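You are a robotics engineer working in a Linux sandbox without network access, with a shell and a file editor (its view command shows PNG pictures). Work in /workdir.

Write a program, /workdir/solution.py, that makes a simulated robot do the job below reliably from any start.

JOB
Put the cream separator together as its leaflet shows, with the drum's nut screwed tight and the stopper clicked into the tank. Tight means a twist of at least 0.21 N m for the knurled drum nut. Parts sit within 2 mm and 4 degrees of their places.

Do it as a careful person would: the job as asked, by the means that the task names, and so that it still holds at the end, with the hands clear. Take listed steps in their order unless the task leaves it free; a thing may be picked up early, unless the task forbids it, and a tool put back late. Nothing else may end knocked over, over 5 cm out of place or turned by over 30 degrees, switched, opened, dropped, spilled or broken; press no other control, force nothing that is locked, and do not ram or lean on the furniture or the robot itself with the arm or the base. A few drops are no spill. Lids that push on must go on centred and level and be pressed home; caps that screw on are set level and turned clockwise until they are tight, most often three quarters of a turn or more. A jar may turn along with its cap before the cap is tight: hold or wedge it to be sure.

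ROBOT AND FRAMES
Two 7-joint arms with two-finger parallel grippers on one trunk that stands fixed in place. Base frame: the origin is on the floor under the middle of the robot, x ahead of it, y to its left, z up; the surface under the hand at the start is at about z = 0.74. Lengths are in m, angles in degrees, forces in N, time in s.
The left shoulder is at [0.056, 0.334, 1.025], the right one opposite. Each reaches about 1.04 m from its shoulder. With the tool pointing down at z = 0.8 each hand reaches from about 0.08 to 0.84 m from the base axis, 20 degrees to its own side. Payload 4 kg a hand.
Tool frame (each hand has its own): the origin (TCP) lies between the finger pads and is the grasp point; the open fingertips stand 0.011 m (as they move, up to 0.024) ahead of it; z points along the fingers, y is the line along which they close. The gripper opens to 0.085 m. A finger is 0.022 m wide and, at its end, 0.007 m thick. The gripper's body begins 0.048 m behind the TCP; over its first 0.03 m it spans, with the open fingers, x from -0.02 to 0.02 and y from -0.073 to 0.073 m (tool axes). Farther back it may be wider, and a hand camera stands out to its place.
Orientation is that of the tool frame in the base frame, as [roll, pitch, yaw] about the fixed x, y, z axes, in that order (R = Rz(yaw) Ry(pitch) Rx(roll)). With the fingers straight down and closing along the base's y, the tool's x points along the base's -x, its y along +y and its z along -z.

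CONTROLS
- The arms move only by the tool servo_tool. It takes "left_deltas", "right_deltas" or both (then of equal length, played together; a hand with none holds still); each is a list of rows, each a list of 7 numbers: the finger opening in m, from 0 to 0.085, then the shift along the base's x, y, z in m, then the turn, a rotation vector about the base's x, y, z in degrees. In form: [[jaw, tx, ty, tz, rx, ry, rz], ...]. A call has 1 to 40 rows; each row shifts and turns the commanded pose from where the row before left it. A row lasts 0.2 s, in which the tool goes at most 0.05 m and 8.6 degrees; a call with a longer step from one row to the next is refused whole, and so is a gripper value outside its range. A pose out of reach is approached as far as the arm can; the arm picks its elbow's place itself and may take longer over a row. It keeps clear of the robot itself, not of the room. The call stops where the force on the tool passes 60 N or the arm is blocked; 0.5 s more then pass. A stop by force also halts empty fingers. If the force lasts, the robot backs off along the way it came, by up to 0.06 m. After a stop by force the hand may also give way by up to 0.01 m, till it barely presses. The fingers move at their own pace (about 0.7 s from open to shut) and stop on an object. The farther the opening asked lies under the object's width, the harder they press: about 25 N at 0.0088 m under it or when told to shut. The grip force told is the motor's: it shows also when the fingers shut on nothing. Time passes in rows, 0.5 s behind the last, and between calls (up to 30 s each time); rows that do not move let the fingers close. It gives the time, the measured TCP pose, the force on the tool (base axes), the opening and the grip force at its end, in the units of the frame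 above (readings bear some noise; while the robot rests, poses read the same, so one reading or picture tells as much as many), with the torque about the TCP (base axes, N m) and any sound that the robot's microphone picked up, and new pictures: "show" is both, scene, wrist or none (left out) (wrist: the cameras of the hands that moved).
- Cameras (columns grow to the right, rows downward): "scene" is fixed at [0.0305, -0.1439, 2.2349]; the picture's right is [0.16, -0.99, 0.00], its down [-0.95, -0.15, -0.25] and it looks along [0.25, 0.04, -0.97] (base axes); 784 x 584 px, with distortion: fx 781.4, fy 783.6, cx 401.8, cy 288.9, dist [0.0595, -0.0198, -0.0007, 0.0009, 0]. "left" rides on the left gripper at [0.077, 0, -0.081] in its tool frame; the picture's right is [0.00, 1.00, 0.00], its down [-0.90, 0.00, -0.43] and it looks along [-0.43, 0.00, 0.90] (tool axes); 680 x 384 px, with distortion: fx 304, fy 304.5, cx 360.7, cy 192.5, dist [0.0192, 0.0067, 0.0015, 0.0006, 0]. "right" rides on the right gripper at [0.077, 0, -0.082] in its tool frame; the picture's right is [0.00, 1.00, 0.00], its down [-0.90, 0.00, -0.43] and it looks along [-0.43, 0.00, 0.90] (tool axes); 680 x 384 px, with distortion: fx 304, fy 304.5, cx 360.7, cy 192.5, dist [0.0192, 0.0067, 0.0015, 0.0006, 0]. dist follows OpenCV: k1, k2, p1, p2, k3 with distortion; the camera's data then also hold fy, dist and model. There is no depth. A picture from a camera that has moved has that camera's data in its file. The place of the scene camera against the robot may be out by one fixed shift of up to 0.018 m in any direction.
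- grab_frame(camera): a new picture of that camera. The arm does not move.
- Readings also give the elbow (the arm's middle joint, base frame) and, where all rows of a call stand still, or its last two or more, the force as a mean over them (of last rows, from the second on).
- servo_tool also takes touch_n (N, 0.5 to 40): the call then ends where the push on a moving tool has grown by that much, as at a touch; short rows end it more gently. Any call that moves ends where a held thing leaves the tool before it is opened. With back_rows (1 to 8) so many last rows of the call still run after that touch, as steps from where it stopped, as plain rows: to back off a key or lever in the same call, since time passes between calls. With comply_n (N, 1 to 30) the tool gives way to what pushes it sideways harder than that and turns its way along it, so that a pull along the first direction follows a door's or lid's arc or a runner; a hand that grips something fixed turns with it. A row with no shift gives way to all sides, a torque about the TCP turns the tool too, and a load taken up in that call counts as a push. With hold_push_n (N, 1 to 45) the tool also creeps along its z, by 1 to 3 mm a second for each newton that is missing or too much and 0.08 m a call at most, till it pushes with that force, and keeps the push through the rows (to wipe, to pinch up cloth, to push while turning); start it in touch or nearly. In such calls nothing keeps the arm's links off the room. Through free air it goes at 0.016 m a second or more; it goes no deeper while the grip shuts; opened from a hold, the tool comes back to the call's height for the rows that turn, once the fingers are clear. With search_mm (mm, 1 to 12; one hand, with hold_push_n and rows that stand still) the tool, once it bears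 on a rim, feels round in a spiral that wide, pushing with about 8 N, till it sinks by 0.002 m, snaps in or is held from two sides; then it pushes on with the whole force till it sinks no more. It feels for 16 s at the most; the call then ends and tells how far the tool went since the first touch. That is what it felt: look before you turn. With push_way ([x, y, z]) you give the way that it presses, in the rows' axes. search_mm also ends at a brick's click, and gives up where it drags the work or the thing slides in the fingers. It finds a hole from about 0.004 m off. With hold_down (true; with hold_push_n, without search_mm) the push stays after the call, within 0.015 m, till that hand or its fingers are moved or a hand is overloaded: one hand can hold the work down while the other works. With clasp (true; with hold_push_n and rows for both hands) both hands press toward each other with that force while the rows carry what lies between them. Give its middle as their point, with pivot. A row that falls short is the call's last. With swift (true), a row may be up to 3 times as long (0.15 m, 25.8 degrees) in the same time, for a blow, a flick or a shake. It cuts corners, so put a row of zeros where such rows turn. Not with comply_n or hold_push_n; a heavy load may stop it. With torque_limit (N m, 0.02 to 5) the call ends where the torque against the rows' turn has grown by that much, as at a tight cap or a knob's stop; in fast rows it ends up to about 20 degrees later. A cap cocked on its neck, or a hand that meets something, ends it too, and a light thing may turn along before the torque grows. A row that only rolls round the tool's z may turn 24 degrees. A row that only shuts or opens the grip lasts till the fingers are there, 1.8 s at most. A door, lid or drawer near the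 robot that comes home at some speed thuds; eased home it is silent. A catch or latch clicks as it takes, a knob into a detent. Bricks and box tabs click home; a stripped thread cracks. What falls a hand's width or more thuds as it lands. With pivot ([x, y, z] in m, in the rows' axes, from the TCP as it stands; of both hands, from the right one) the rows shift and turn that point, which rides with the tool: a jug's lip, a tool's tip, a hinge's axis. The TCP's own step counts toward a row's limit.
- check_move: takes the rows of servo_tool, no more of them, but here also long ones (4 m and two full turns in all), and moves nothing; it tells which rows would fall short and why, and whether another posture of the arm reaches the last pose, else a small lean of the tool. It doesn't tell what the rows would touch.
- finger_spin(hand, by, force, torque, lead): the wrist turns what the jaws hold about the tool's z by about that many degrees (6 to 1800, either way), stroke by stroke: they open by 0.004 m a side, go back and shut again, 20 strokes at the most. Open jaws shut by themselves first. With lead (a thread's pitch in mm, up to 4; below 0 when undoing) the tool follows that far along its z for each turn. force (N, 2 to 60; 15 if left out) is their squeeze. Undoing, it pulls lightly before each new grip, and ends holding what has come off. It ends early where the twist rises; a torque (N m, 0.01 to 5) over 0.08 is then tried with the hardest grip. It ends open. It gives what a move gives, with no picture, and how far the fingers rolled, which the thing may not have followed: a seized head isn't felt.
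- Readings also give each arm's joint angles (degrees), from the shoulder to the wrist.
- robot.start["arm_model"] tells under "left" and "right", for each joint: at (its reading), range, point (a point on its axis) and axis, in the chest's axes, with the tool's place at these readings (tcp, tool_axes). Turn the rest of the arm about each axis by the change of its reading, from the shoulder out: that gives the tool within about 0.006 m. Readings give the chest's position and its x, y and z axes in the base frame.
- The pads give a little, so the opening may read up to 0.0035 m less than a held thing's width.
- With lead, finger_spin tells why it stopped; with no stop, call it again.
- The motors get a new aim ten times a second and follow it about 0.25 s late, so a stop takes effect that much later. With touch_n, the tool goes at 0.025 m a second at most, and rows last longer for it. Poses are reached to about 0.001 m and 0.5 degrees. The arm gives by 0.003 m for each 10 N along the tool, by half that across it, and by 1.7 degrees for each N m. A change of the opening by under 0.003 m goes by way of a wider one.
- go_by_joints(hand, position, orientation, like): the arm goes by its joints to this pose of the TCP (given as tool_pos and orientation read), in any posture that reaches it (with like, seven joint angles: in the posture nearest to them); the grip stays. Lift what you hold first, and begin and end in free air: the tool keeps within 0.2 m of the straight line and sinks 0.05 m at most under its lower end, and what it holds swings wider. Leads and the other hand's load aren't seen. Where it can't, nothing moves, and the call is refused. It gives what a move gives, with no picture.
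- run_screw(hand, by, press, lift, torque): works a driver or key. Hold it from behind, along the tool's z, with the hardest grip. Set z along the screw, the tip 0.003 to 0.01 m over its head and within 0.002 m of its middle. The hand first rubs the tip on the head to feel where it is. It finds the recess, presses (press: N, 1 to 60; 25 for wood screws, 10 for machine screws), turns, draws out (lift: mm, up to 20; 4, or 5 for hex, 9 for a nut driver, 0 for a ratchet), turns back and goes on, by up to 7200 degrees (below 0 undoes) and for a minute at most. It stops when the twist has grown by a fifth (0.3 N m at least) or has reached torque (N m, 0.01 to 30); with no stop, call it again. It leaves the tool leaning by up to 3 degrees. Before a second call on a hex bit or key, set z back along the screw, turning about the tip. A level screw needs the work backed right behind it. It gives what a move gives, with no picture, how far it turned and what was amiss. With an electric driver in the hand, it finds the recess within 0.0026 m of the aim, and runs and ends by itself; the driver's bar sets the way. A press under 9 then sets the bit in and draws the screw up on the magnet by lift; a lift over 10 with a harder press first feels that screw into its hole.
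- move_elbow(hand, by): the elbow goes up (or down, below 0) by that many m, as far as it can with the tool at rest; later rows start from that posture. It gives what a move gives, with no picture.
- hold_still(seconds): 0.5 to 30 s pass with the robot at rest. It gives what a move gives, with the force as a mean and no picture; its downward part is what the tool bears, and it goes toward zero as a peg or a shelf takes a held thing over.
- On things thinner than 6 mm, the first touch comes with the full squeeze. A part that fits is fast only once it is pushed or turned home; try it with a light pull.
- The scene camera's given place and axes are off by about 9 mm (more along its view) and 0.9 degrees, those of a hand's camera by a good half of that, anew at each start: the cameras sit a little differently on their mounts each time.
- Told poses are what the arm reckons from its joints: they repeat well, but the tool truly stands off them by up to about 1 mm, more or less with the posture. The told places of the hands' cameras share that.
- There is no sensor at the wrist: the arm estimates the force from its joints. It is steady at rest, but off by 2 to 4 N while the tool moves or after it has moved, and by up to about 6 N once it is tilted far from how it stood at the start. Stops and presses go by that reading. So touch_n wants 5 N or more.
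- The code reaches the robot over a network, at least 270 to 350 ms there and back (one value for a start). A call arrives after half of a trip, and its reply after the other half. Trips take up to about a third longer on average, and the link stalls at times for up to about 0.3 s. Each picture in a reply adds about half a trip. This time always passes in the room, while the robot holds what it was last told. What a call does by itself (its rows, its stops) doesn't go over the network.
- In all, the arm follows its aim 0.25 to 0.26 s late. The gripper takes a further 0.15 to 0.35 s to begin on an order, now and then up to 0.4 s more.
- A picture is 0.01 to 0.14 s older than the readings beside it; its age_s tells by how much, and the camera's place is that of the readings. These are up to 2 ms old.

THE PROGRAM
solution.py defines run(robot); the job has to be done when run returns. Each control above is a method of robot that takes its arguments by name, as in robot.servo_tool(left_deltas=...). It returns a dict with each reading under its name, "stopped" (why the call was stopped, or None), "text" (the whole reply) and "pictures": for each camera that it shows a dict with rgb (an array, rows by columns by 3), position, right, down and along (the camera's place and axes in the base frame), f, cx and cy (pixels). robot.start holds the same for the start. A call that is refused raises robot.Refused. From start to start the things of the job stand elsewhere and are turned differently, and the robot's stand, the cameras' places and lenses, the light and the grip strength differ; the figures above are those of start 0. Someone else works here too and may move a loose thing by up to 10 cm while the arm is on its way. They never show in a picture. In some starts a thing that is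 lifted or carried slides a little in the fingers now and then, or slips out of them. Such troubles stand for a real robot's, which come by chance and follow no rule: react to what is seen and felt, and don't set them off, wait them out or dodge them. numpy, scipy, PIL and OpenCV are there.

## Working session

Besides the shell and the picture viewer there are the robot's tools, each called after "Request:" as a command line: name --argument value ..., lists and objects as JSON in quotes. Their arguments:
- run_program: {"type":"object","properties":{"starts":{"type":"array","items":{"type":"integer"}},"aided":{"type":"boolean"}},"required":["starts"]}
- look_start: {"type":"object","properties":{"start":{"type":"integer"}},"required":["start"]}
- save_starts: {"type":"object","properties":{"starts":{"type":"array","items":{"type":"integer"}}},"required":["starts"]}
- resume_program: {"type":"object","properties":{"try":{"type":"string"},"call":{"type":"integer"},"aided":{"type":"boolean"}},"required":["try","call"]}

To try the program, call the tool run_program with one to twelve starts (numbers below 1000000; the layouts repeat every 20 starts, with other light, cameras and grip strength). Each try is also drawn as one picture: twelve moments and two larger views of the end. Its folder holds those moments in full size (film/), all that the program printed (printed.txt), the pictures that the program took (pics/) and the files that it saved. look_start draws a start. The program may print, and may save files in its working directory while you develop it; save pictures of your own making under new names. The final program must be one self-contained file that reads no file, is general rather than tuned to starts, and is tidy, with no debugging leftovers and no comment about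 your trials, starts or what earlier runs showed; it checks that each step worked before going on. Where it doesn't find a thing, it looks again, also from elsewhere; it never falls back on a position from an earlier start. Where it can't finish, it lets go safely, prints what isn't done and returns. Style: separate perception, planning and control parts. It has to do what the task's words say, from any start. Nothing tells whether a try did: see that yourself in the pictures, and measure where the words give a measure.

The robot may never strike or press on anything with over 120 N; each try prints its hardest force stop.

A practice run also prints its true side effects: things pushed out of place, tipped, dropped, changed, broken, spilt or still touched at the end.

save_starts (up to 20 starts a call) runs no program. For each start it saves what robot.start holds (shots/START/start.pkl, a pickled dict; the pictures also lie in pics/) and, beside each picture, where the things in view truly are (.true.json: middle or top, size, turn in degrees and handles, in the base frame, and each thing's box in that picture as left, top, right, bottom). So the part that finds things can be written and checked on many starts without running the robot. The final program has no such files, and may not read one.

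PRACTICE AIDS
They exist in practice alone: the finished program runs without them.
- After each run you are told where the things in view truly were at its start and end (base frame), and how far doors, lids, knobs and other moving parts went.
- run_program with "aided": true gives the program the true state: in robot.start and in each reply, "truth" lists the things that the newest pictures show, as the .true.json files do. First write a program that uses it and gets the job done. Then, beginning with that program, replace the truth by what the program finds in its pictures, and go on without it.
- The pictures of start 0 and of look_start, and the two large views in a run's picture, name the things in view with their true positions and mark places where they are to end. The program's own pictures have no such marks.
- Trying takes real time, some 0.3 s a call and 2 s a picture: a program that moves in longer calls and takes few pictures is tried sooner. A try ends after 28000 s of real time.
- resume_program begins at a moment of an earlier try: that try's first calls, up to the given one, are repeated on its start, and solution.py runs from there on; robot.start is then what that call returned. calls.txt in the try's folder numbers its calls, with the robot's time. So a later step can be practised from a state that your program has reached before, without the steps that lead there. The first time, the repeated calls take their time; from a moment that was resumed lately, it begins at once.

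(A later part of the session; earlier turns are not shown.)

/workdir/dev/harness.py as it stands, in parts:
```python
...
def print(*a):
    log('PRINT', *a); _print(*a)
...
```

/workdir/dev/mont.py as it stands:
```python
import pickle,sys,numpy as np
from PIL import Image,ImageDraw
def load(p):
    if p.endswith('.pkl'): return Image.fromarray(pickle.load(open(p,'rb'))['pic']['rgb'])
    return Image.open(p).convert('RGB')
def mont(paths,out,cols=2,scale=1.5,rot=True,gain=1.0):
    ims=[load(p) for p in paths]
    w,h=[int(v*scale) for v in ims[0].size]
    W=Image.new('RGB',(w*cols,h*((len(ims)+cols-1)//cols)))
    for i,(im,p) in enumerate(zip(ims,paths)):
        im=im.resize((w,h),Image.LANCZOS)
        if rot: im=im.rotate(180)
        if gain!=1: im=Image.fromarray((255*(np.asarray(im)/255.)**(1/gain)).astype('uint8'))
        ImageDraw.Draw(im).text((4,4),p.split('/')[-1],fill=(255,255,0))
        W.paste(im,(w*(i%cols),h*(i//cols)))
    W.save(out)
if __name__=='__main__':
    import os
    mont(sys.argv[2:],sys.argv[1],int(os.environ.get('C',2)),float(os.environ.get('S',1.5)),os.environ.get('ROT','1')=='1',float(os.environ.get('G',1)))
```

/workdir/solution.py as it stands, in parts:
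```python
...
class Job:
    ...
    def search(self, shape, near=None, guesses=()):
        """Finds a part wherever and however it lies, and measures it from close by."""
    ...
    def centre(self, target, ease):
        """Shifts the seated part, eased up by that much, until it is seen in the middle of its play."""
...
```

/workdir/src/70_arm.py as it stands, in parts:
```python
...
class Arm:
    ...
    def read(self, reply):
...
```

Request:
run_program --starts '[136,137,138,139,140,141,142,143]'

```text
start 136: the program ran to its end; ended at 987 s after 300 calls; force stops 0; side effects: none; picture: runs/027_start136/film.png
truly, at the start (base frame, m): drum base middle [0.36, 0.011, 0.784], turned -111.0 degrees; red sealing ring middle [0.556, 0.404, 0.761], turned -83.0 degrees; cone disc middle [0.368, 0.377, 0.771], turned -83.0 degrees; cone disc middle [0.379, 0.282, 0.771], turned -83.0 degrees; cone disc middle [0.39, 0.188, 0.771], turned -83.0 degrees; cone disc middle [0.457, 0.387, 0.771], turned -83.0 degrees; cone disc middle [0.468, 0.293, 0.771], turned -83.0 degrees; white parting disc middle [0.479, 0.199, 0.781], turned -83.0 degrees; drum hood middle [0.567, 0.304, 0.777], turned -83.0 degrees; blue skim milk spout middle [0.383, -0.214, 0.761], turned -91.0 degrees; yellow cream spout middle [0.73, -0.102, 0.762], turned -110.0 degrees; white float chamber middle [0.336, -0.419, 0.761], turned 49.0 degrees; red float middle [0.582, -0.23, 0.754], turned 130.0 degrees; milk tank middle [0.734, -0.349, 0.79], turned 172.0 degrees; knurled drum nut middle [0.588, -0.108, 0.746], turned 114.0 degrees; tank stopper middle [0.599, -0.324, 0.798], turned 5.0 degrees
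truly, at the end (base frame, m): drum base middle [0.534, 0.01, 0.859], turned 175.0 degrees; drum hood middle [0.534, 0.009, 0.862], turned -114.0 degrees; blue skim milk spout middle [0.509, 0.036, 0.849], turned 135.0 degrees; yellow cream spout middle [0.509, -0.015, 0.885], turned -135.0 degrees; white float chamber middle [0.534, 0.01, 0.922], turned 125.0 degrees; red float middle [0.534, 0.01, 0.926], turned 157.0 degrees; milk tank middle [0.534, 0.01, 0.987], turned -146.0 degrees; knurled drum nut middle [0.534, 0.01, 0.897], turned 93.0 degrees; tank stopper middle [0.534, 0.01, 1.007], turned 35.0 degrees; drying board middle [0.478, 0.294, 0.76], turned -83.0 degrees; sprouter lid middle [0.394, 0.62, 0.756], turned -90.0 degrees; yellow seed tray middle [0.564, 0.62, 0.762], turned -90.0 degrees
sealing ring: it has slipped out of the fingers; trying again

start 137: the program ran to its end; ended at 1046 s after 322 calls; force stops 0; side effects: none; picture: runs/027_start137/film.png
truly, at the start (base frame, m): drum base middle [0.531, 0.12, 0.793], turned -84.0 degrees; red sealing ring middle [0.511, 0.319, 0.761], turned -84.0 degrees; cone disc middle [0.322, 0.294, 0.771], turned -84.0 degrees; cone disc middle [0.332, 0.2, 0.771], turned -84.0 degrees; cone disc middle [0.342, 0.105, 0.771], turned -84.0 degrees; cone disc middle [0.412, 0.304, 0.771], turned -84.0 degrees; cone disc middle [0.421, 0.209, 0.771], turned -84.0 degrees; white parting disc middle [0.431, 0.115, 0.781], turned -84.0 degrees; drum hood middle [0.521, 0.219, 0.777], turned -84.0 degrees; blue skim milk spout middle [0.317, -0.262, 0.761], turned -90.0 degrees; yellow cream spout middle [0.485, -0.313, 0.762], turned -85.0 degrees; white float chamber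 middle [0.365, -0.498, 0.761], turned -88.0 degrees; red float middle [0.612, -0.155, 0.754], turned -49.0 degrees; milk tank middle [0.661, -0.381, 0.79], turned -109.0 degrees; knurled drum nut middle [0.338, -0.012, 0.746], turned -54.0 degrees; tank stopper middle [0.474, -0.455, 0.798], turned 83.0 degrees
truly, at the end (base frame, m): drum base middle [0.484, -0.09, 0.859], turned 174.0 degrees; drum hood middle [0.485, -0.09, 0.862], turned -115.0 degrees; blue skim milk spout middle [0.459, -0.065, 0.849], turned 135.0 degrees; yellow cream spout middle [0.458, -0.115, 0.885], turned -135.0 degrees; white float chamber middle [0.484, -0.09, 0.922], turned -15.0 degrees; red float middle [0.484, -0.091, 0.926], turned -34.0 degrees; milk tank middle [0.484, -0.089, 0.987], turned -64.0 degrees; knurled drum nut middle [0.484, -0.09, 0.897], turned -99.0 degrees; tank stopper middle [0.484, -0.089, 1.007], turned 142.0 degrees; drying board middle [0.431, 0.21, 0.76], turned -84.0 degrees; yellow seed tray middle [0.514, 0.52, 0.762], turned -90.0 degrees; sprouter lid middle [0.344, 0.52, 0.756], turned -90.0 degrees; separator leaflet middle [0.739, 0.179, 0.873], turned -92.0 degrees
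yellow spout: it isn't seen in its place; trying again

start 138: the program ran to its end; ended at 967 s after 287 calls; force stops 0; side effects: none; picture: runs/027_start138/film.png
truly, at the start (base frame, m): drum base middle [0.652, -0.184, 0.784], turned 85.0 degrees; red sealing ring middle [0.504, 0.33, 0.761], turned -90.0 degrees; cone disc middle [0.314, 0.325, 0.771], turned -90.0 degrees; cone disc middle [0.314, 0.23, 0.771], turned -90.0 degrees; cone disc middle [0.314, 0.135, 0.771], turned -90.0 degrees; cone disc middle [0.404, 0.325, 0.771], turned -90.0 degrees; cone disc middle [0.404, 0.23, 0.771], turned -90.0 degrees; white parting disc middle [0.404, 0.135, 0.781], turned -90.0 degrees; drum hood middle [0.515, 0.423, 0.768], turned 13.0 degrees; blue skim milk spout middle [0.326, -0.245, 0.761], turned -108.0 degrees; yellow cream spout middle [0.508, -0.243, 0.762], turned -84.0 degrees; white float chamber middle [0.385, -0.477, 0.761], turned -40.0 degrees; red float middle [0.286, -0.093, 0.754], turned -87.0 degrees; milk tank middle [0.594, -0.425, 0.79], turned -90.0 degrees; tank stopper middle [0.771, -0.182, 0.798], turned -128.0 degrees; drying board middle [0.414, 0.23, 0.76], turned -90.0 degrees
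truly, at the end (base frame, m): blue skim milk spout middle [0.459, -0.014, 0.849], turned 135.0 degrees; yellow cream spout middle [0.457, -0.065, 0.885], turned -136.0 degrees; white float chamber middle [0.483, -0.04, 0.922], turned 35.0 degrees; red float middle [0.484, -0.04, 0.926], turned -72.0 degrees; milk tank middle [0.483, -0.04, 0.987], turned -46.0 degrees; tank stopper middle [0.483, -0.04, 1.007], turned -98.0 degrees; drying board middle [0.414, 0.23, 0.76], turned -90.0 degrees; separator leaflet middle [0.712, 0.226, 0.873], turned -78.0 degrees; yellow seed tray middle [0.514, 0.57, 0.762], turned -90.0 degrees; sprouter lid middle [0.344, 0.57, 0.756], turned -90.0 degrees

start 139: the program ran to its end; ended at 1060 s after 315 calls; force stops 0; side effects: none; picture: runs/027_start139/film.png
truly, at the start (base frame, m): drum base middle [0.338, 0.054, 0.784], turned -82.0 degrees; red sealing ring middle [0.521, 0.37, 0.761], turned -97.0 degrees; cone disc middle [0.331, 0.389, 0.771], turned -97.0 degrees; cone disc middle [0.319, 0.295, 0.771], turned -97.0 degrees; cone disc middle [0.307, 0.201, 0.771], turned -97.0 degrees; cone disc middle [0.421, 0.378, 0.771], turned -97.0 degrees; cone disc middle [0.409, 0.283, 0.771], turned -97.0 degrees; white parting disc middle [0.397, 0.189, 0.781], turned -97.0 degrees; drum hood middle [0.508, 0.271, 0.777], turned -97.0 degrees; blue skim milk spout middle [0.334, -0.256, 0.761], turned -90.0 degrees; yellow cream spout middle [0.707, -0.196, 0.762], turned -18.0 degrees; white float chamber middle [0.355, -0.475, 0.761], turned 145.0 degrees; red float middle [0.29, -0.046, 0.754], turned 177.0 degrees; milk tank middle [0.595, -0.403, 0.79], turned -89.0 degrees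; knurled drum nut middle [0.258, 0.027, 0.746], turned 98.0 degrees; tank stopper middle [0.498, -0.233, 0.798], turned 64.0 degrees
truly, at the end (base frame, m): blue skim milk spout middle [0.459, -0.014, 0.849], turned 135.0 degrees; yellow cream spout middle [0.458, -0.064, 0.885], turned -135.0 degrees; white float chamber middle [0.484, -0.039, 0.922], turned -140.0 degrees; red float middle [0.484, -0.039, 0.926], turned 177.0 degrees; milk tank middle [0.484, -0.039, 0.987], turned -43.0 degrees; tank stopper middle [0.484, -0.039, 1.007], turned 94.0 degrees; drying board middle [0.419, 0.282, 0.76], turned -97.0 degrees; yellow seed tray middle [0.514, 0.57, 0.762], turned -90.0 degrees; sprouter lid middle [0.344, 0.57, 0.756], turned -90.0 degrees; separator leaflet middle [0.718, 0.16, 0.873], turned -88.0 degrees
blue spout: the fingers didn't close on it; trying again

start 140: the program ran to its end; ended at 936 s after 291 calls; force stops 0; side effects: none; picture: runs/027_start140/film.png
truly, at the start (base frame, m): drum base middle [0.546, 0.146, 0.793], turned 11.0 degrees; red sealing ring middle [0.504, 0.342, 0.761], turned -90.0 degrees; cone disc middle [0.314, 0.337, 0.771], turned -90.0 degrees; cone disc middle [0.314, 0.242, 0.771], turned -90.0 degrees; cone disc middle [0.314, 0.147, 0.771], turned -90.0 degrees; cone disc middle [0.404, 0.337, 0.771], turned -90.0 degrees; cone disc middle [0.404, 0.242, 0.771], turned -90.0 degrees; white parting disc middle [0.404, 0.147, 0.781], turned -90.0 degrees; drum hood middle [0.504, 0.242, 0.777], turned -90.0 degrees; blue skim milk spout middle [0.317, -0.255, 0.761], turned -88.0 degrees; yellow cream spout middle [0.484, -0.242, 0.762], turned -88.0 degrees;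 white float chamber middle [0.431, -0.442, 0.761], turned 99.0 degrees; red float middle [0.289, -0.055, 0.754], turned 82.0 degrees; milk tank middle [0.715, -0.403, 0.79], turned -92.0 degrees; knurled drum nut middle [0.595, 0.029, 0.746], turned 179.0 degrees; tank stopper middle [0.712, -0.15, 0.798], turned -111.0 degrees
truly, at the end (base frame, m): drum base middle [0.484, -0.04, 0.859], turned -5.0 degrees; drum hood middle [0.484, -0.04, 0.862], turned -121.0 degrees; blue skim milk spout middle [0.458, -0.015, 0.849], turned 135.0 degrees; yellow cream spout middle [0.458, -0.064, 0.885], turned -135.0 degrees; red float middle [0.484, -0.039, 0.926], turned 82.0 degrees; milk tank middle [0.484, -0.038, 0.987], turned -49.0 degrees; knurled drum nut middle [0.484, -0.04, 0.897], turned 127.0 degrees; tank stopper middle [0.484, -0.038, 1.007], turned -96.0 degrees; drying board middle [0.414, 0.242, 0.76], turned -90.0 degrees; yellow seed tray middle [0.514, 0.57, 0.762], turned -90.0 degrees; sprouter lid middle [0.344, 0.57, 0.756], turned -90.0 degrees

start 141: the program ran to its end; ended at 1207 s after 348 calls; force stops 0; side effects: none; picture: runs/027_start141/film.png
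truly, at the start (base frame, m): drum base middle [0.64, 0.161, 0.793], turned -92.0 degrees; red sealing ring middle [0.646, 0.361, 0.761], turned -92.0 degrees; cone disc middle [0.456, 0.362, 0.771], turned -92.0 degrees; cone disc middle [0.453, 0.267, 0.771], turned -92.0 degrees; cone disc middle [0.45, 0.172, 0.771], turned -92.0 degrees; cone disc middle [0.546, 0.359, 0.771], turned -92.0 degrees; cone disc middle [0.543, 0.264, 0.771], turned -92.0 degrees; white parting disc middle [0.54, 0.169, 0.781], turned -92.0 degrees; drum hood middle [0.643, 0.261, 0.777], turned -92.0 degrees; blue skim milk spout middle [0.446, -0.067, 0.761], turned -95.0 degrees; yellow cream spout middle [0.877, -0.158, 0.762], turned 2.0 degrees; white float chamber middle [0.457, -0.315, 0.761], turned -112.0 degrees; red float middle [0.69, -0.116, 0.754], turned -124.0 degrees; milk tank middle [0.747, -0.345, 0.79], turned -95.0 degrees; knurled drum nut middle [0.43, 0.071, 0.746], turned 5.0 degrees; tank stopper middle [0.585, -0.325, 0.798], turned -98.0 degrees
truly, at the end (base frame, m): drum base middle [0.634, 0.01, 0.859], turned 176.0 degrees; drum hood middle [0.633, 0.01, 0.862], turned -115.0 degrees; blue skim milk spout middle [0.608, 0.034, 0.849], turned 136.0 degrees; yellow cream spout middle [0.608, -0.016, 0.885], turned -135.0 degrees; red float middle [0.634, 0.011, 0.926], turned -110.0 degrees; milk tank middle [0.634, 0.01, 0.987], turned -66.0 degrees; knurled drum nut middle [0.634, 0.01, 0.897], turned -1.0 degrees; tank stopper middle [0.634, 0.01, 1.007], turned -49.0 degrees; drying board middle [0.553, 0.264, 0.76], turned -92.0 degrees; sprouter lid middle [0.494, 0.62, 0.756], turned -90.0 degrees
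sealing ring: it isn't seen in its place; trying again
yellow spout: it isn't where it was; trying again
yellow spout: there is no clear way for the hand; trying again
milk tank: it has slipped out of the fingers; trying again

start 142: the program ran to its end; ended at 1047 s after 305 calls; force stops 0; side effects: none; picture: runs/027_start142/film.png
truly, at the start (base frame, m): drum base middle [0.696, -0.118, 0.784], turned 109.0 degrees; red sealing ring middle [0.552, 0.273, 0.761], turned -91.0 degrees; cone disc middle [0.362, 0.269, 0.771], turned -91.0 degrees; cone disc middle [0.361, 0.174, 0.771], turned -91.0 degrees; cone disc middle [0.36, 0.079, 0.771], turned -91.0 degrees; cone disc middle [0.452, 0.269, 0.771], turned -91.0 degrees; cone disc middle [0.451, 0.174, 0.771], turned -91.0 degrees; white parting disc middle [0.45, 0.079, 0.781], turned -91.0 degrees; drum hood middle [0.551, 0.173, 0.777], turned -91.0 degrees; blue skim milk spout middle [0.377, -0.332, 0.761], turned -87.0 degrees; yellow cream spout middle [0.635, -0.304, 0.762], turned 180.0 degrees; white float chamber middle [0.488, -0.533, 0.761], turned -28.0 degrees; red float middle [0.329, -0.122, 0.754], turned 64.0 degrees; milk tank middle [0.69, -0.476, 0.79], turned 90.0 degrees; knurled drum nut middle [0.4, -0.02, 0.746], turned -81.0 degrees; tank stopper middle [0.441, -0.127, 0.798], turned 35.0 degrees
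truly, at the end (base frame, m): drum base middle [0.534, -0.09, 0.859], turned 85.0 degrees; drum hood middle [0.534, -0.089, 0.862], turned -122.0 degrees; blue skim milk spout middle [0.509, -0.064, 0.849], turned 135.0 degrees; yellow cream spout middle [0.509, -0.115, 0.885], turned -134.0 degrees; white float chamber middle [0.534, -0.09, 0.922], turned 31.0 degrees; milk tank middle [0.534, -0.089, 0.987], turned 138.0 degrees; knurled drum nut middle [0.534, -0.09, 0.897], turned -120.0 degrees; tank stopper middle [0.534, -0.089, 1.007], turned -160.0 degrees; sprouter lid middle [0.394, 0.52, 0.756], turned -90.0 degrees; drying board middle [0.461, 0.174, 0.76], turned -91.0 degrees; yellow seed tray middle [0.564, 0.52, 0.762], turned -90.0 degrees; separator leaflet middle [0.741, 0.198, 0.873], turned -88.0 degrees

start 143: the program ran to its end; ended at 1049 s after 332 calls; force stops 0; side effects: none; picture: runs/027_start143/film.png
truly, at the start (base frame, m): drum base middle [0.628, 0.166, 0.793], turned -133.0 degrees; red sealing ring middle [0.631, 0.405, 0.761], turned -91.0 degrees; cone disc middle [0.441, 0.405, 0.771], turned -91.0 degrees; cone disc middle [0.438, 0.31, 0.771], turned -91.0 degrees; cone disc middle [0.436, 0.215, 0.771], turned -91.0 degrees; cone disc middle [0.531, 0.403, 0.771], turned -91.0 degrees; cone disc middle [0.528, 0.308, 0.771], turned -91.0 degrees; white parting disc middle [0.526, 0.213, 0.781], turned -91.0 degrees; drum hood middle [0.628, 0.305, 0.777], turned -91.0 degrees; blue skim milk spout middle [0.473, -0.186, 0.761], turned -95.0 degrees; yellow cream spout middle [0.635, -0.184, 0.762], turned -83.0 degrees; white float chamber middle [0.455, -0.409, 0.761], turned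 149.0 degrees; red float middle [0.431, 0.018, 0.754], turned -5.0 degrees; milk tank middle [0.839, -0.189, 0.79], turned 15.0 degrees; knurled drum nut middle [0.464, -0.05, 0.746], turned 169.0 degrees; tank stopper middle [0.721, -0.354, 0.798], turned -35.0 degrees
truly, at the end (base frame, m): drum base middle [0.634, 0.01, 0.859], turned 172.0 degrees; drum hood middle [0.634, 0.009, 0.862], turned -123.0 degrees; blue skim milk spout middle [0.608, 0.034, 0.849], turned 137.0 degrees; yellow cream spout middle [0.608, -0.015, 0.885], turned -135.0 degrees; red float middle [0.634, 0.011, 0.926], turned 10.0 degrees; milk tank middle [0.633, 0.01, 0.987], turned 30.0 degrees; knurled drum nut middle [0.634, 0.01, 0.897], turned 179.0 degrees; tank stopper middle [0.633, 0.01, 1.007], turned 10.0 degrees; drying board middle [0.538, 0.307, 0.76], turned -91.0 degrees; sprouter lid middle [0.494, 0.62, 0.756], turned -90.0 degrees
blue spout: it has slipped out of the fingers; trying again
```

```bash
cd /workdir && cp -r src dev/src_027 && cp solution.py dev/solution_027.py
cat > dev/t52.py <<'E'
import re, glob, numpy as np, collections
np.set_printoptions(precision=2, suppress=True, linewidth=200)
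vec = lambda s: np.array([float(x) for x in s.split()])
T = []
for f in sorted(glob.glob('runs/0[12]*/log.txt')):
    if int(f[5:8]) < 18: continue
    cal = []; side = None; E = collections.defaultdict(list)
    for l in open(f):
        if 'calibrate housing' in l: cal.append(vec(re.search(r'\[(.*?)\]', l)[1]))
        m = re.search(r'choose .* (left|right) cost', l)
        if m: side = m[1]
        m = re.search(r'(find_set_down|refind|find_held) v\S+ (.*?) \[(.*?)\] .* m([\d.]+) err\[(.*?)\] ttilt0', l)
        if m and len(cal) >= 2 and side == 'right':
            est, err = vec(m[3]), vec(m[5])
            axis = np.array([483.8 + 50 * round((cal[0][0] - 483.8) / 50), 10 + 50 * round((cal[0][1] - 10) / 50)])
            if np.hypot(*(est[:2] - axis)) > 5 or np.hypot(*err[:2]) > 3: continue
            E[m[2]].append(err[:2] - (cal[-1][:2] - axis))
    if 'milk tank' in E:
        g = lambda n: np.mean(E[n], 0) if E[n] else np.array([np.nan] * 2)
        row = [g(n) for n in ('blue spout', 'yellow spout', 'float chamber', 'float', 'milk tank', 'stopper')]
        T.append(row); print(f[5:17], cal[-1][:2] - axis, cal[0][:2] - axis, *row, len(E['milk tank']))
T = np.array(T)
print('mean', *np.nanmean(T, 0)); print('std', *np.nanstd(T, 0))
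for ax in (0, 1):
    X = np.ma.masked_invalid(T[:, :, ax]); print(np.ma.corrcoef(X.T).filled(np.nan))
E
python dev/t52.py; sed -n '/^def calibrate/,/^def aim_lugs/p' src/40_find.py src/42_scan.py src/30_fit.py; sed -n '/^def housing_views/,/^def views_around/p' src/65_views.py
```

```text
018_start68/ [-0.3  0.3] [-0.1  0.1] [ 0.5 -0.1] [ 0.07 -0.07] [0.5 0.2] [ 0.1 -0.3] [0.3 0.2] [-0.45  0.3 ] 1
018_start69/ [0.5 0.4] [ 1.7 -0.5] [nan nan] [-0.15  0.35] [0.15 0.15] [-0.3  0.2] [ 0.3 -0. ] [0.2 0.4] 1
018_start70/ [0.4 0.5] [-0.1  0.7] [nan nan] [nan nan] [nan nan] [nan nan] [0.8 0.5] [-0.5  0.3] 1
018_start71/ [0.1 0. ] [ 0.5 -0.3] [nan nan] [nan nan] [0.05 0.35] [0.5  0.05] [0.4 0.3] [-0.4  -0.45] 2
018_start72/ [-0.5  0.3] [-0.1  1. ] [ 0.6  -0.35] [ 0.53 -0.03] [0.4 0.3] [-0.55 -0.2 ] [-0.7 -0.6] [ 0.   -0.75] 1
018_start73/ [-0.5  0.6] [ 0.3 -0.2] [nan nan] [nan nan] [ 0.55 -0.4 ] [-0.1  -0.35] [ 0.15 -0.35] [ 0.25 -0.15] 2
018_start74/ [ 0.5 -0.8] [-0.6  0.9] [nan nan] [nan nan] [nan nan] [nan nan] [0.15 0.  ] [0.05 0.25] 2
019_start83/ [0.6 0.9] [1.6 0.7] [-0.2   0.15] [-0.3   0.55] [ 0.1 -0.3] [-0.45 -0.3 ] [-0.3  0.6] [-0.5 -0.7] 1
019_start85/ [0.4 0.1] [0.1 0. ] [-0.85 -0.3 ] [0.45 0.15] [-0.6  0.2] [-0.   -0.65] [0.2 0.1] [nan nan] 1
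019_start87/ [-0.9  0.7] [ 0.4 -0.6] [-0.  -0.2] [-0.2  0.5] [-0.8 -0.9] [ 0.55 -0.3 ] [-0.05 -1.  ] [-0.3 -1.1] 2
022_start88/ [0.  0.2] [-0.3  0.9] [ 0.15 -0.43] [-0.12 -0.38] [-0.1  -0.77] [ 0.1 -0.6] [ 0.2  -0.17] [-0.8  -0.48] 3
022_start89/ [0.  0.9] [-0.4  0.3] [-0.2  -0.35] [-0.05  0.95] [-0.25  0.15] [-0.4  0.3] [-0.3  0.6] [-0.77  0.49] 2
022_start90/ [-0.2  0.2] [0.6 0.5] [nan nan] [nan nan] [-0.1   0.13] [ 0.13 -0.27] [ 0.03 -0.37] [-0.57  0.04] 3
022_start91/ [-0.1  0.3] [0.8 0.7] [ 0.15 -0.75] [-0.08  0.07] [ 0.7 -0.4] [ 0.2 -0.2] [ 0.57 -0.  ] [ 0.05 -0.65] 3
022_start92/ [1.3 0.2] [-0.2 -0.4] [nan nan] [nan nan] [-0.07 -0.07] [-0.17  0.33] [-0.1  0.4] [-0.6   0.19] 3
022_start93/ [0.5 0.3] [-0.4  0.3] [ 0.8  -0.63] [ 0.02 -0.5 ] [ 0.57 -0.7 ] [ 0.33 -0.73] [ 0.7  -0.23] [-0.34  0.08] 3
022_start94/ [ 0.5 -0.1] [0.7 0. ] [nan nan] [nan nan] [nan nan] [nan nan] [ 0. -0.] [-0.04 -0.55] 1
022_start95/ [-0.1  0.3] [0.1 1.1] [nan nan] [-0.1  -0.35] [-0.23 -0.3 ] [-0.1   0.33] [-0.2  0.7] [-0.22  0.48] 1
023_start109 [-0.1 -0.4] [-0.2 -0.3] [0.37 0.57] [nan nan] [-0.37  0.67] [-0.4  0.2] [0.13 0.4 ] [0.17 0.2 ] 3
023_start111 [-0.1  0.2] [-0.4 -0.2] [ 0.3 -0.5] [0.1  0.05] [-0.07 -0.03] [-0.2   0.13] [-0.5  0.2] [nan nan] 4
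023_start117 [-0.9 -0.4] [-2.  0.] [0.93 0.43] [0.77 0.  ] [ 0.1 -1.1] [ 0.   -0.13] [0.2  0.17] [-0.2  0.4] 3
023_start119 [0.  0.3] [ 0.1 -0.7] [0.13 0.  ] [ 0.07 -0.52] [ 0.27 -0.07] [0.1 0.1] [-1.39 -0.75] [-1.1 -0.7] 8
026_start120 [ 0.9 -0.4] [-0.2  0.6] [nan nan] [nan nan] [-0.68  0.56] [-0.48  0.42] [-0.81  0.89] [-0.12  0.55] 14
026_start123 [ 1.4 -0.9] [ 0.1 -0.3] [-0.55  0.12] [-0.37  0.43] [-0.34  0.72] [-0.87  0.22] [-0.64  0.23] [-0.75  0.05] 9
026_start124 [-1.  0.] [-0.1  0.6] [nan nan] [ 0.02 -0.05] [0.67 0.7 ] [ 0.82 -1.32] [ 0.55 -0.48] [0.38 0.08] 13
026_start125 [-0.8  0.9] [-0.4  0.4] [-0.11  0.07] [0.62 1.  ] [ 0.12 -0.87] [-0.38 -0.25] [-0.37 -0.51] [-0.17 -0.17] 14
026_start127 [-0.5  0.2] [-0.2 -0.4] [ 0.33 -0.29] [-0.35  0.45] [0.33 0.14] [-0.12 -0.1 ] [-0.11  0.14] [0.13 0.47] 14
026_start129 [ 0.  -0.4] [ 0.2 -0.4] [ 0.34 -0.29] [ 0.63 -0.83] [ 0.28 -0.33] [0.27 0.13] [ 0.28 -0.01] [ 0.35 -0.02] 8
026_start156 [-0.5 -0.8] [-0.2  0.1] [0.14 0.06] [0.39 0.36] [ 0.05 -0.63] [ 0.68 -0.25] [ 0.03 -0.29] [ 0.4  -0.22] 14
026_start157 [ 0.1 -0.1] [-0.2  0.1] [ 0.11 -0.43] [-0.38 -0.55] [ 0.33 -0.22] [-0.2   0.03] [ 0.18 -0.55] [-0.07 -0.15] 15
mean [ 0.16 -0.17] [0.07 0.08] [ 0.06 -0.1 ] [-0.03 -0.13] [-0.01  0.  ] [-0.21 -0.06]
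std [0.42 0.34] [0.35 0.48] [0.39 0.5 ] [0.39 0.38] [0.47 0.45] [0.39 0.45]
[[1.   0.3  0.58 0.27 0.27 0.32]
 [0.3  1.   0.07 0.17 0.01 0.33]
 [0.58 0.07 1.   0.26 0.35 0.31]
 [0.27 0.17 0.26 1.   0.53 0.27]
 [0.27 0.01 0.35 0.53 1.   0.39]
 [0.32 0.33 0.31 0.27 0.39 1.  ]]
[[1.   0.29 0.11 0.22 0.21 0.22]
 [0.29 1.   0.06 0.08 0.17 0.05]
 [0.11 0.06 1.   0.18 0.35 0.33]
 [0.22 0.08 0.18 1.   0.51 0.31]
 [0.21 0.17 0.35 0.51 1.   0.62]
 [0.22 0.05 0.33 0.31 0.62 1.  ]]
def calibrate(views, housing):
    """Sets the mount of the views' camera so that they agree on the housing, which is returned."""
    camera = views[0].camera
    showing = [view for view in views if view.sees(housing.skin).mean() > 0.6]
    spread = np.r_[0.02, 0.02, np.full(3, 6 * MM), np.radians(np.full(3, 0.6))]
    for half_width in (0.03, 0.008, 0.002):
        sightings, shifts = [], grid(half_width, half_width / 14, half_width * np.linspace(-0.7, 0.7, 9))
        for view in showing:
            alone = best_shift(housing, [view], shifts)
            alone = fit(alone, [view], (0.005, 0.005, 0.005, 0, 0, 0), reaches=(2, 2), lines=False)
            if alone.match > 0.25:
                sightings += sight(alone, [view], 1.5, lines=False)
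        if len(sightings) < 3:
            return None
        weights = np.concatenate([s.weights for s in sightings])
        for scale in (30, 8, 2, 0.7):
            def errors(step):
                moved = replace(housing, p=housing.p + np.r_[step[:2], 0])
                return np.concatenate([s.errors(moved, camera.mount + step[2:]) for s in sightings])

            step = robust_step(errors, weights, -np.r_[0, 0, camera.mount], spread, scale)
            housing, camera.mount = replace(housing, p=housing.p + np.r_[step[:2], 0]), camera.mount + step[2:]
        for view in views:
            view.update()
    return fit(housing, showing, (0.002, 0.002, 0, 0, 0, 0), reaches=(2,), lines=False)


def aim_lugs(housing, views):
def housing_views(arm, housing, again=False):
    """Poses all round the housing, at two distances."""
    rim = housing.world(HOUSING.height * UP)
    return [facing(rim, arm.kinematics.shoulder, arm.sign * (yaw + 20 * again), distance, lean)
            for yaw, distance, lean in ((20, 0.2, 15), (105, 0.12, 10), (190, 0.19, 15), (265, 0.12, 10))]


def views_around(arm, world, target, distance, count):
```

```bash
cd /workdir && for s in 138 139; do ls runs/027_start$s/pics | grep png | sed 's/.png//' | tr '\n' ' '; echo; grep -n finger_spin runs/027_start$s/calls.txt | tr '\n' ';'; echo; done
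```

```text
000_left 000_right 000_scene 004_left 005_left 007_left 008_left 010_left 011_left 013_left 014_left 016_right 017_right 019_right 020_right 022_right 023_right 025_right 026_right 028_right 034_right 035_right 037_right 043_right 046_left 052_left 053_left 055_left 062_left 065_right 075_right 076_right 078_right 084_right 085_right 095_right 096_right 097_right 102_right 105_left 112_left 114_left 115_left 120_left 121_left 127_left 128_left 129_left 136_left 137_left 147_left 148_left 149_left 154_left 155_left 163_left 165_left 166_left 169_left 170_left 171_left 173_left 181_left 182_left 184_left 188_left 189_left 196_left 197_left 198_left 235_left 236_left 242_left 243_left 244_left 247_left 249_left 250_left 255_left 256_left 257_left 261_left 263_left 265_right 272_right 273_right 274_right 276_right 278_right 280_left 287_left 288_left 289_left 294_left 297_right 301_right 302_right 304_right 309_right 312_right 314_right 315_right 324_right 326_right 327_right 329_right 331_right 
172:172 498.9 s finger_spin;174:174 532.4 s finger_spin;176:176 566.2 s finger_spin;180:180 602.8 s finger_spin;184:184 638.9 s finger_spin;188:188 671.9 s finger_spin;192:192 698.2 s finger_spin;
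000_left 000_right 000_scene 004_left 005_left 006_left 008_left 009_left 011_left 012_left 014_left 016_right 017_right 019_right 020_right 022_right 023_right 025_right 026_right 028_right 035_right 036_right 038_right 045_right 048_left 055_left 056_left 057_left 065_left 066_left 074_left 075_left 076_left 081_left 086_right 092_right 093_right 095_right 101_right 104_left 109_left 110_left 111_left 118_left 119_left 127_left 128_left 130_left 134_left 135_left 142_left 143_left 145_left 151_left 152_left 159_left 160_left 161_left 168_left 169_left 175_left 176_left 177_left 180_left 182_left 188_left 189_left 190_left 226_left 229_left 240_left 241_left 242_left 245_left 246_left 247_left 249_right 257_right 258_right 260_right 265_right 267_right 268_right 274_right 275_right 277_right 282_right 284_right 286_right 291_right 292_right 293_right 298_right 301_right 303_right 305_right 311_right 312_right 313_right 319_right 320_right 326_right 327_right 328_right 333_right 335_right 336_right 346_right 347_right 348_right 353_right 356_right 359_right 362_right 
165:165 498.3 s finger_spin;167:167 531.2 s finger_spin;171:171 566.6 s finger_spin;173:173 599.9 s finger_spin;175:175 633.8 s finger_spin;179:179 673.7 s finger_spin;182:182 690.1 s finger_spin;
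```

```bash
cd /workdir && export OMP_NUM_THREADS=1 OPENBLAS_NUM_THREADS=1; for s in 136 137 138 139 140 141 142 143; do echo -n "$s: "; ls runs/027_start$s/pics | grep png | sed 's/_right.png/r/; s/_left.png/l/' | tail -17 | tr '\n' ' '; echo; done; tail -42 runs/027_start140/calls.txt | awk '{printf "%s:%s ", $1, $2}'; echo; cat >> dev/t52.py <<'E'
rows = []
E
python - <<'E'
import re
s = open('/workdir/dev/t52.py').read()
s = s.replace("T.append(row); print(f[5:17], cal[-1][:2] - axis, cal[0][:2] - axis, *row, len(E['milk tank']))", "T.append(row); A.append([cal[-1][:2] - axis, cal[0][:2] - axis])").replace("T = []", "T = []; A = []")
s = s[:s.index("print('mean'")] + """
A = np.array(A); y = -np.nanmean(T[:, 2:], 1).ravel(); X = np.c_[A[:, 0].ravel(), A[:, 1].ravel()]
print('offset rms', y.std(), 'own, other rms', X.std(0), 'coef', np.linalg.lstsq(X, y, rcond=None)[0])
for k in (0, .1, .2, .3, .5): print(k, np.sqrt(((y + k * (X[:, 1] - X[:, 0])) ** 2).mean()))
"""
exec(s)
E
```

```text
136: 304r 305r 306r 309r 311r 318r 319r 320r 325r 328r 330r 331r 338r 339r 340r 343r 345r 
137: 318r 326r 327r 328r 334r 335r 341r 342r 343r 349r 351r 352r 358r 359r 361r 366r 368r 
138: 287l 288l 289l 294l 297r 301r 302r 304r 309r 312r 314r 315r 324r 326r 327r 329r 331r 
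139: 312r 313r 319r 320r 326r 327r 328r 333r 335r 336r 346r 347r 348r 353r 356r 359r 362r 
140: 290r 294r 295r 296r 300r 301r 311r 312r 313r 318r 320r 321r 328r 329r 330r 332r 334r 
141: 358r 359r 361r 365r 366r 367r 371r 374r 377r 379r 380r 385r 386r 388r 392r 395r 397r 
142: 307r 309r 310r 313r 315r 316r 324r 325r 326r 327r 331r 332r 338r 340r 341r 347r 349r 
143: 321r 327r 328r 338r 339r 340r 345r 348r 350r 351r 360r 361r 362r 367r 370r 373r 377r 
250:826.6 251:830.6 252:832.5 253:833.7 254:838.7 255:840.1 256:841.9 257:848.1 258:849.4 259:850.4 260:851.4 261:855.0 262:856.0 263:857.0 264:858.0 265:859.6 266:862.0 267:869.9 268:872.0 269:873.5 270:874.5 271:875.6 272:878.8 273:879.8 274:881.4 275:883.5 276:894.5 277:895.7 278:896.7 279:897.7 280:901.3 281:902.9 282:905.3 283:917.6 284:919.7 285:923.8 286:924.8 287:926.6 288:928.7 289:930.3 290:932.1 291:935.4 
offset rms 0.3042758909173471 own, other rms [0.54 0.59] coef [ 0.21 -0.04]
0 0.30910719484418214
0.1 0.29862515629091274
0.2 0.3048497608688117
0.3 0.326827838625228
0.5 0.4061558258818544
```

```bash
cd /workdir && A=runs/027_start138/pics; B=runs/027_start139/pics; C=4 S=0.55 ROT=0 python dev/mont.py v/m.png $A/062_left.png $A/084_right.png $A/102_right.png $A/120_left.png $A/136_left.png $A/154_left.png $A/169_left.png $A/188_left.png $A/235_left.png $A/247_left.png $A/278_right.png $A/331_right.png $B/065_left.png $B/081_left.png $B/101_right.png $B/118_left.png $B/134_left.png $B/151_left.png $B/168_left.png $B/180_left.png $B/226_left.png $B/265_right.png $B/298_right.png $B/362_right.png
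```

```text
(no output)
```

View /workdir/v/m.png

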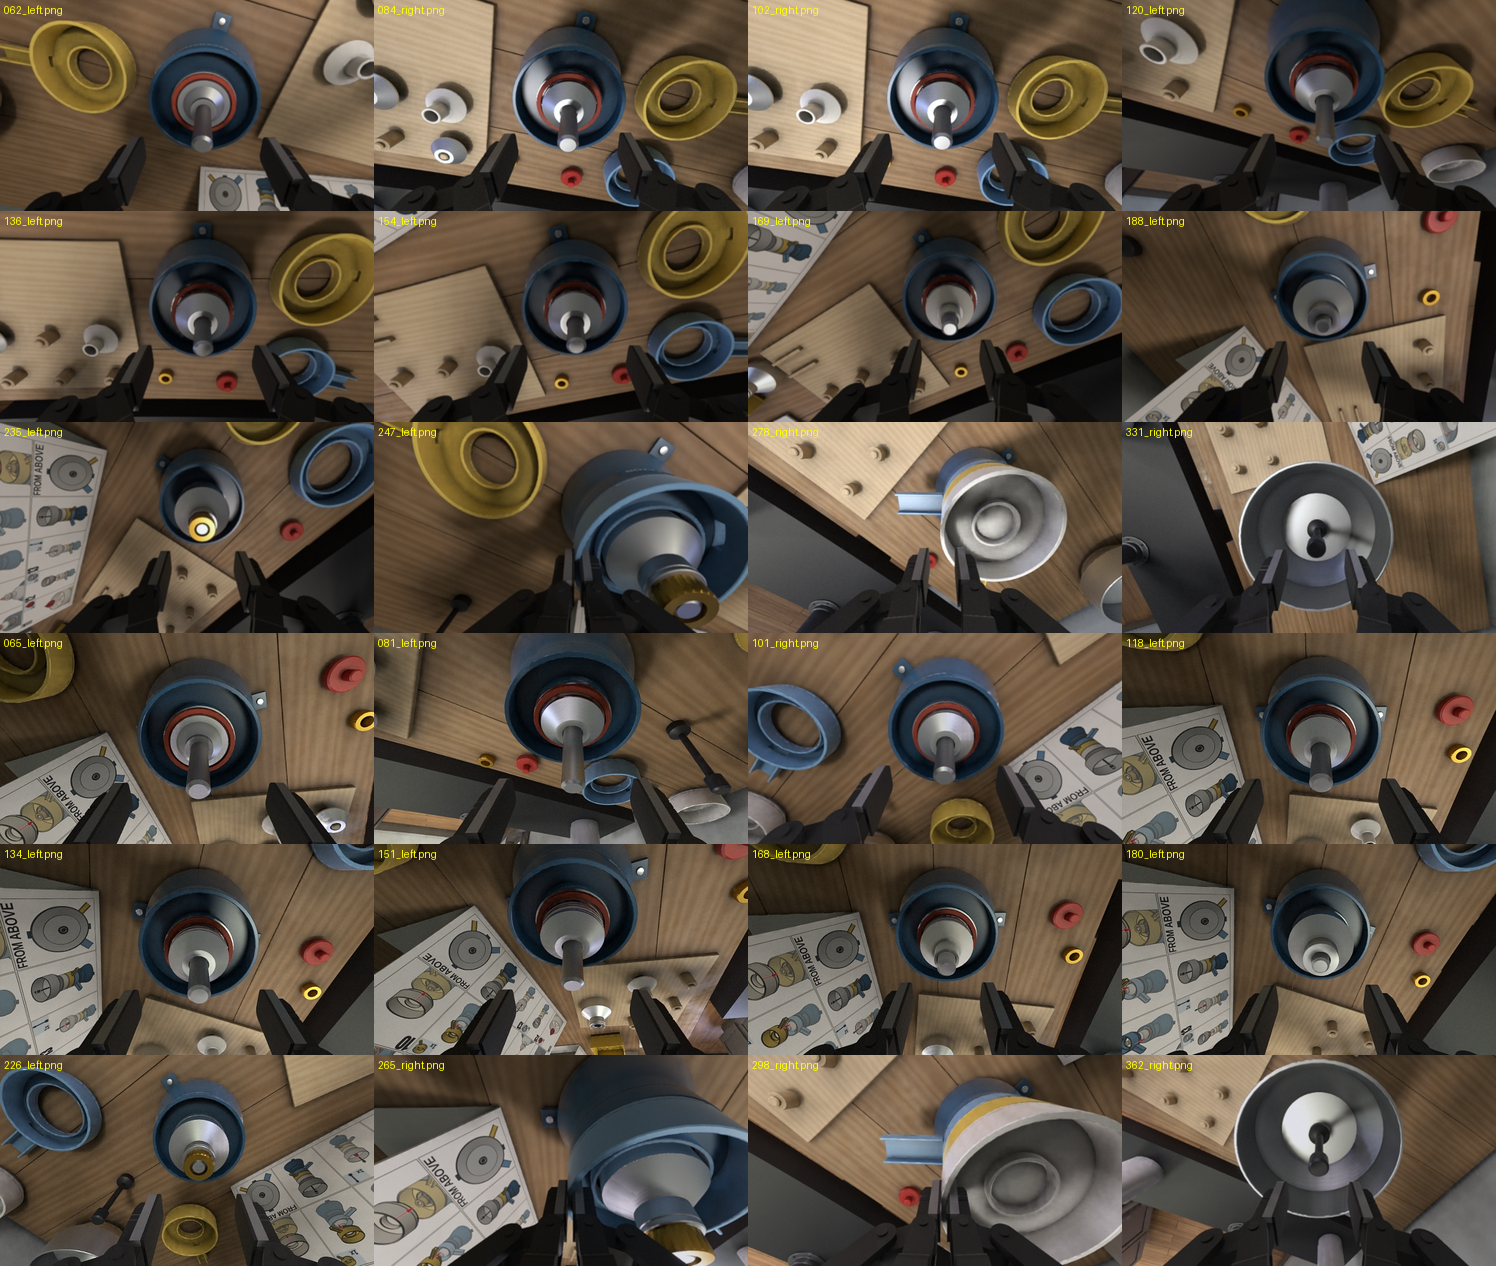

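```bash
cd /workdir && cmp solution.py dev/solution_027.py && echo same && wc -l solution.py && ls
```

```text
same
2041 solution.py
__pycache__
dev
pics
runs
shots
solution.py
src
start0
v
```

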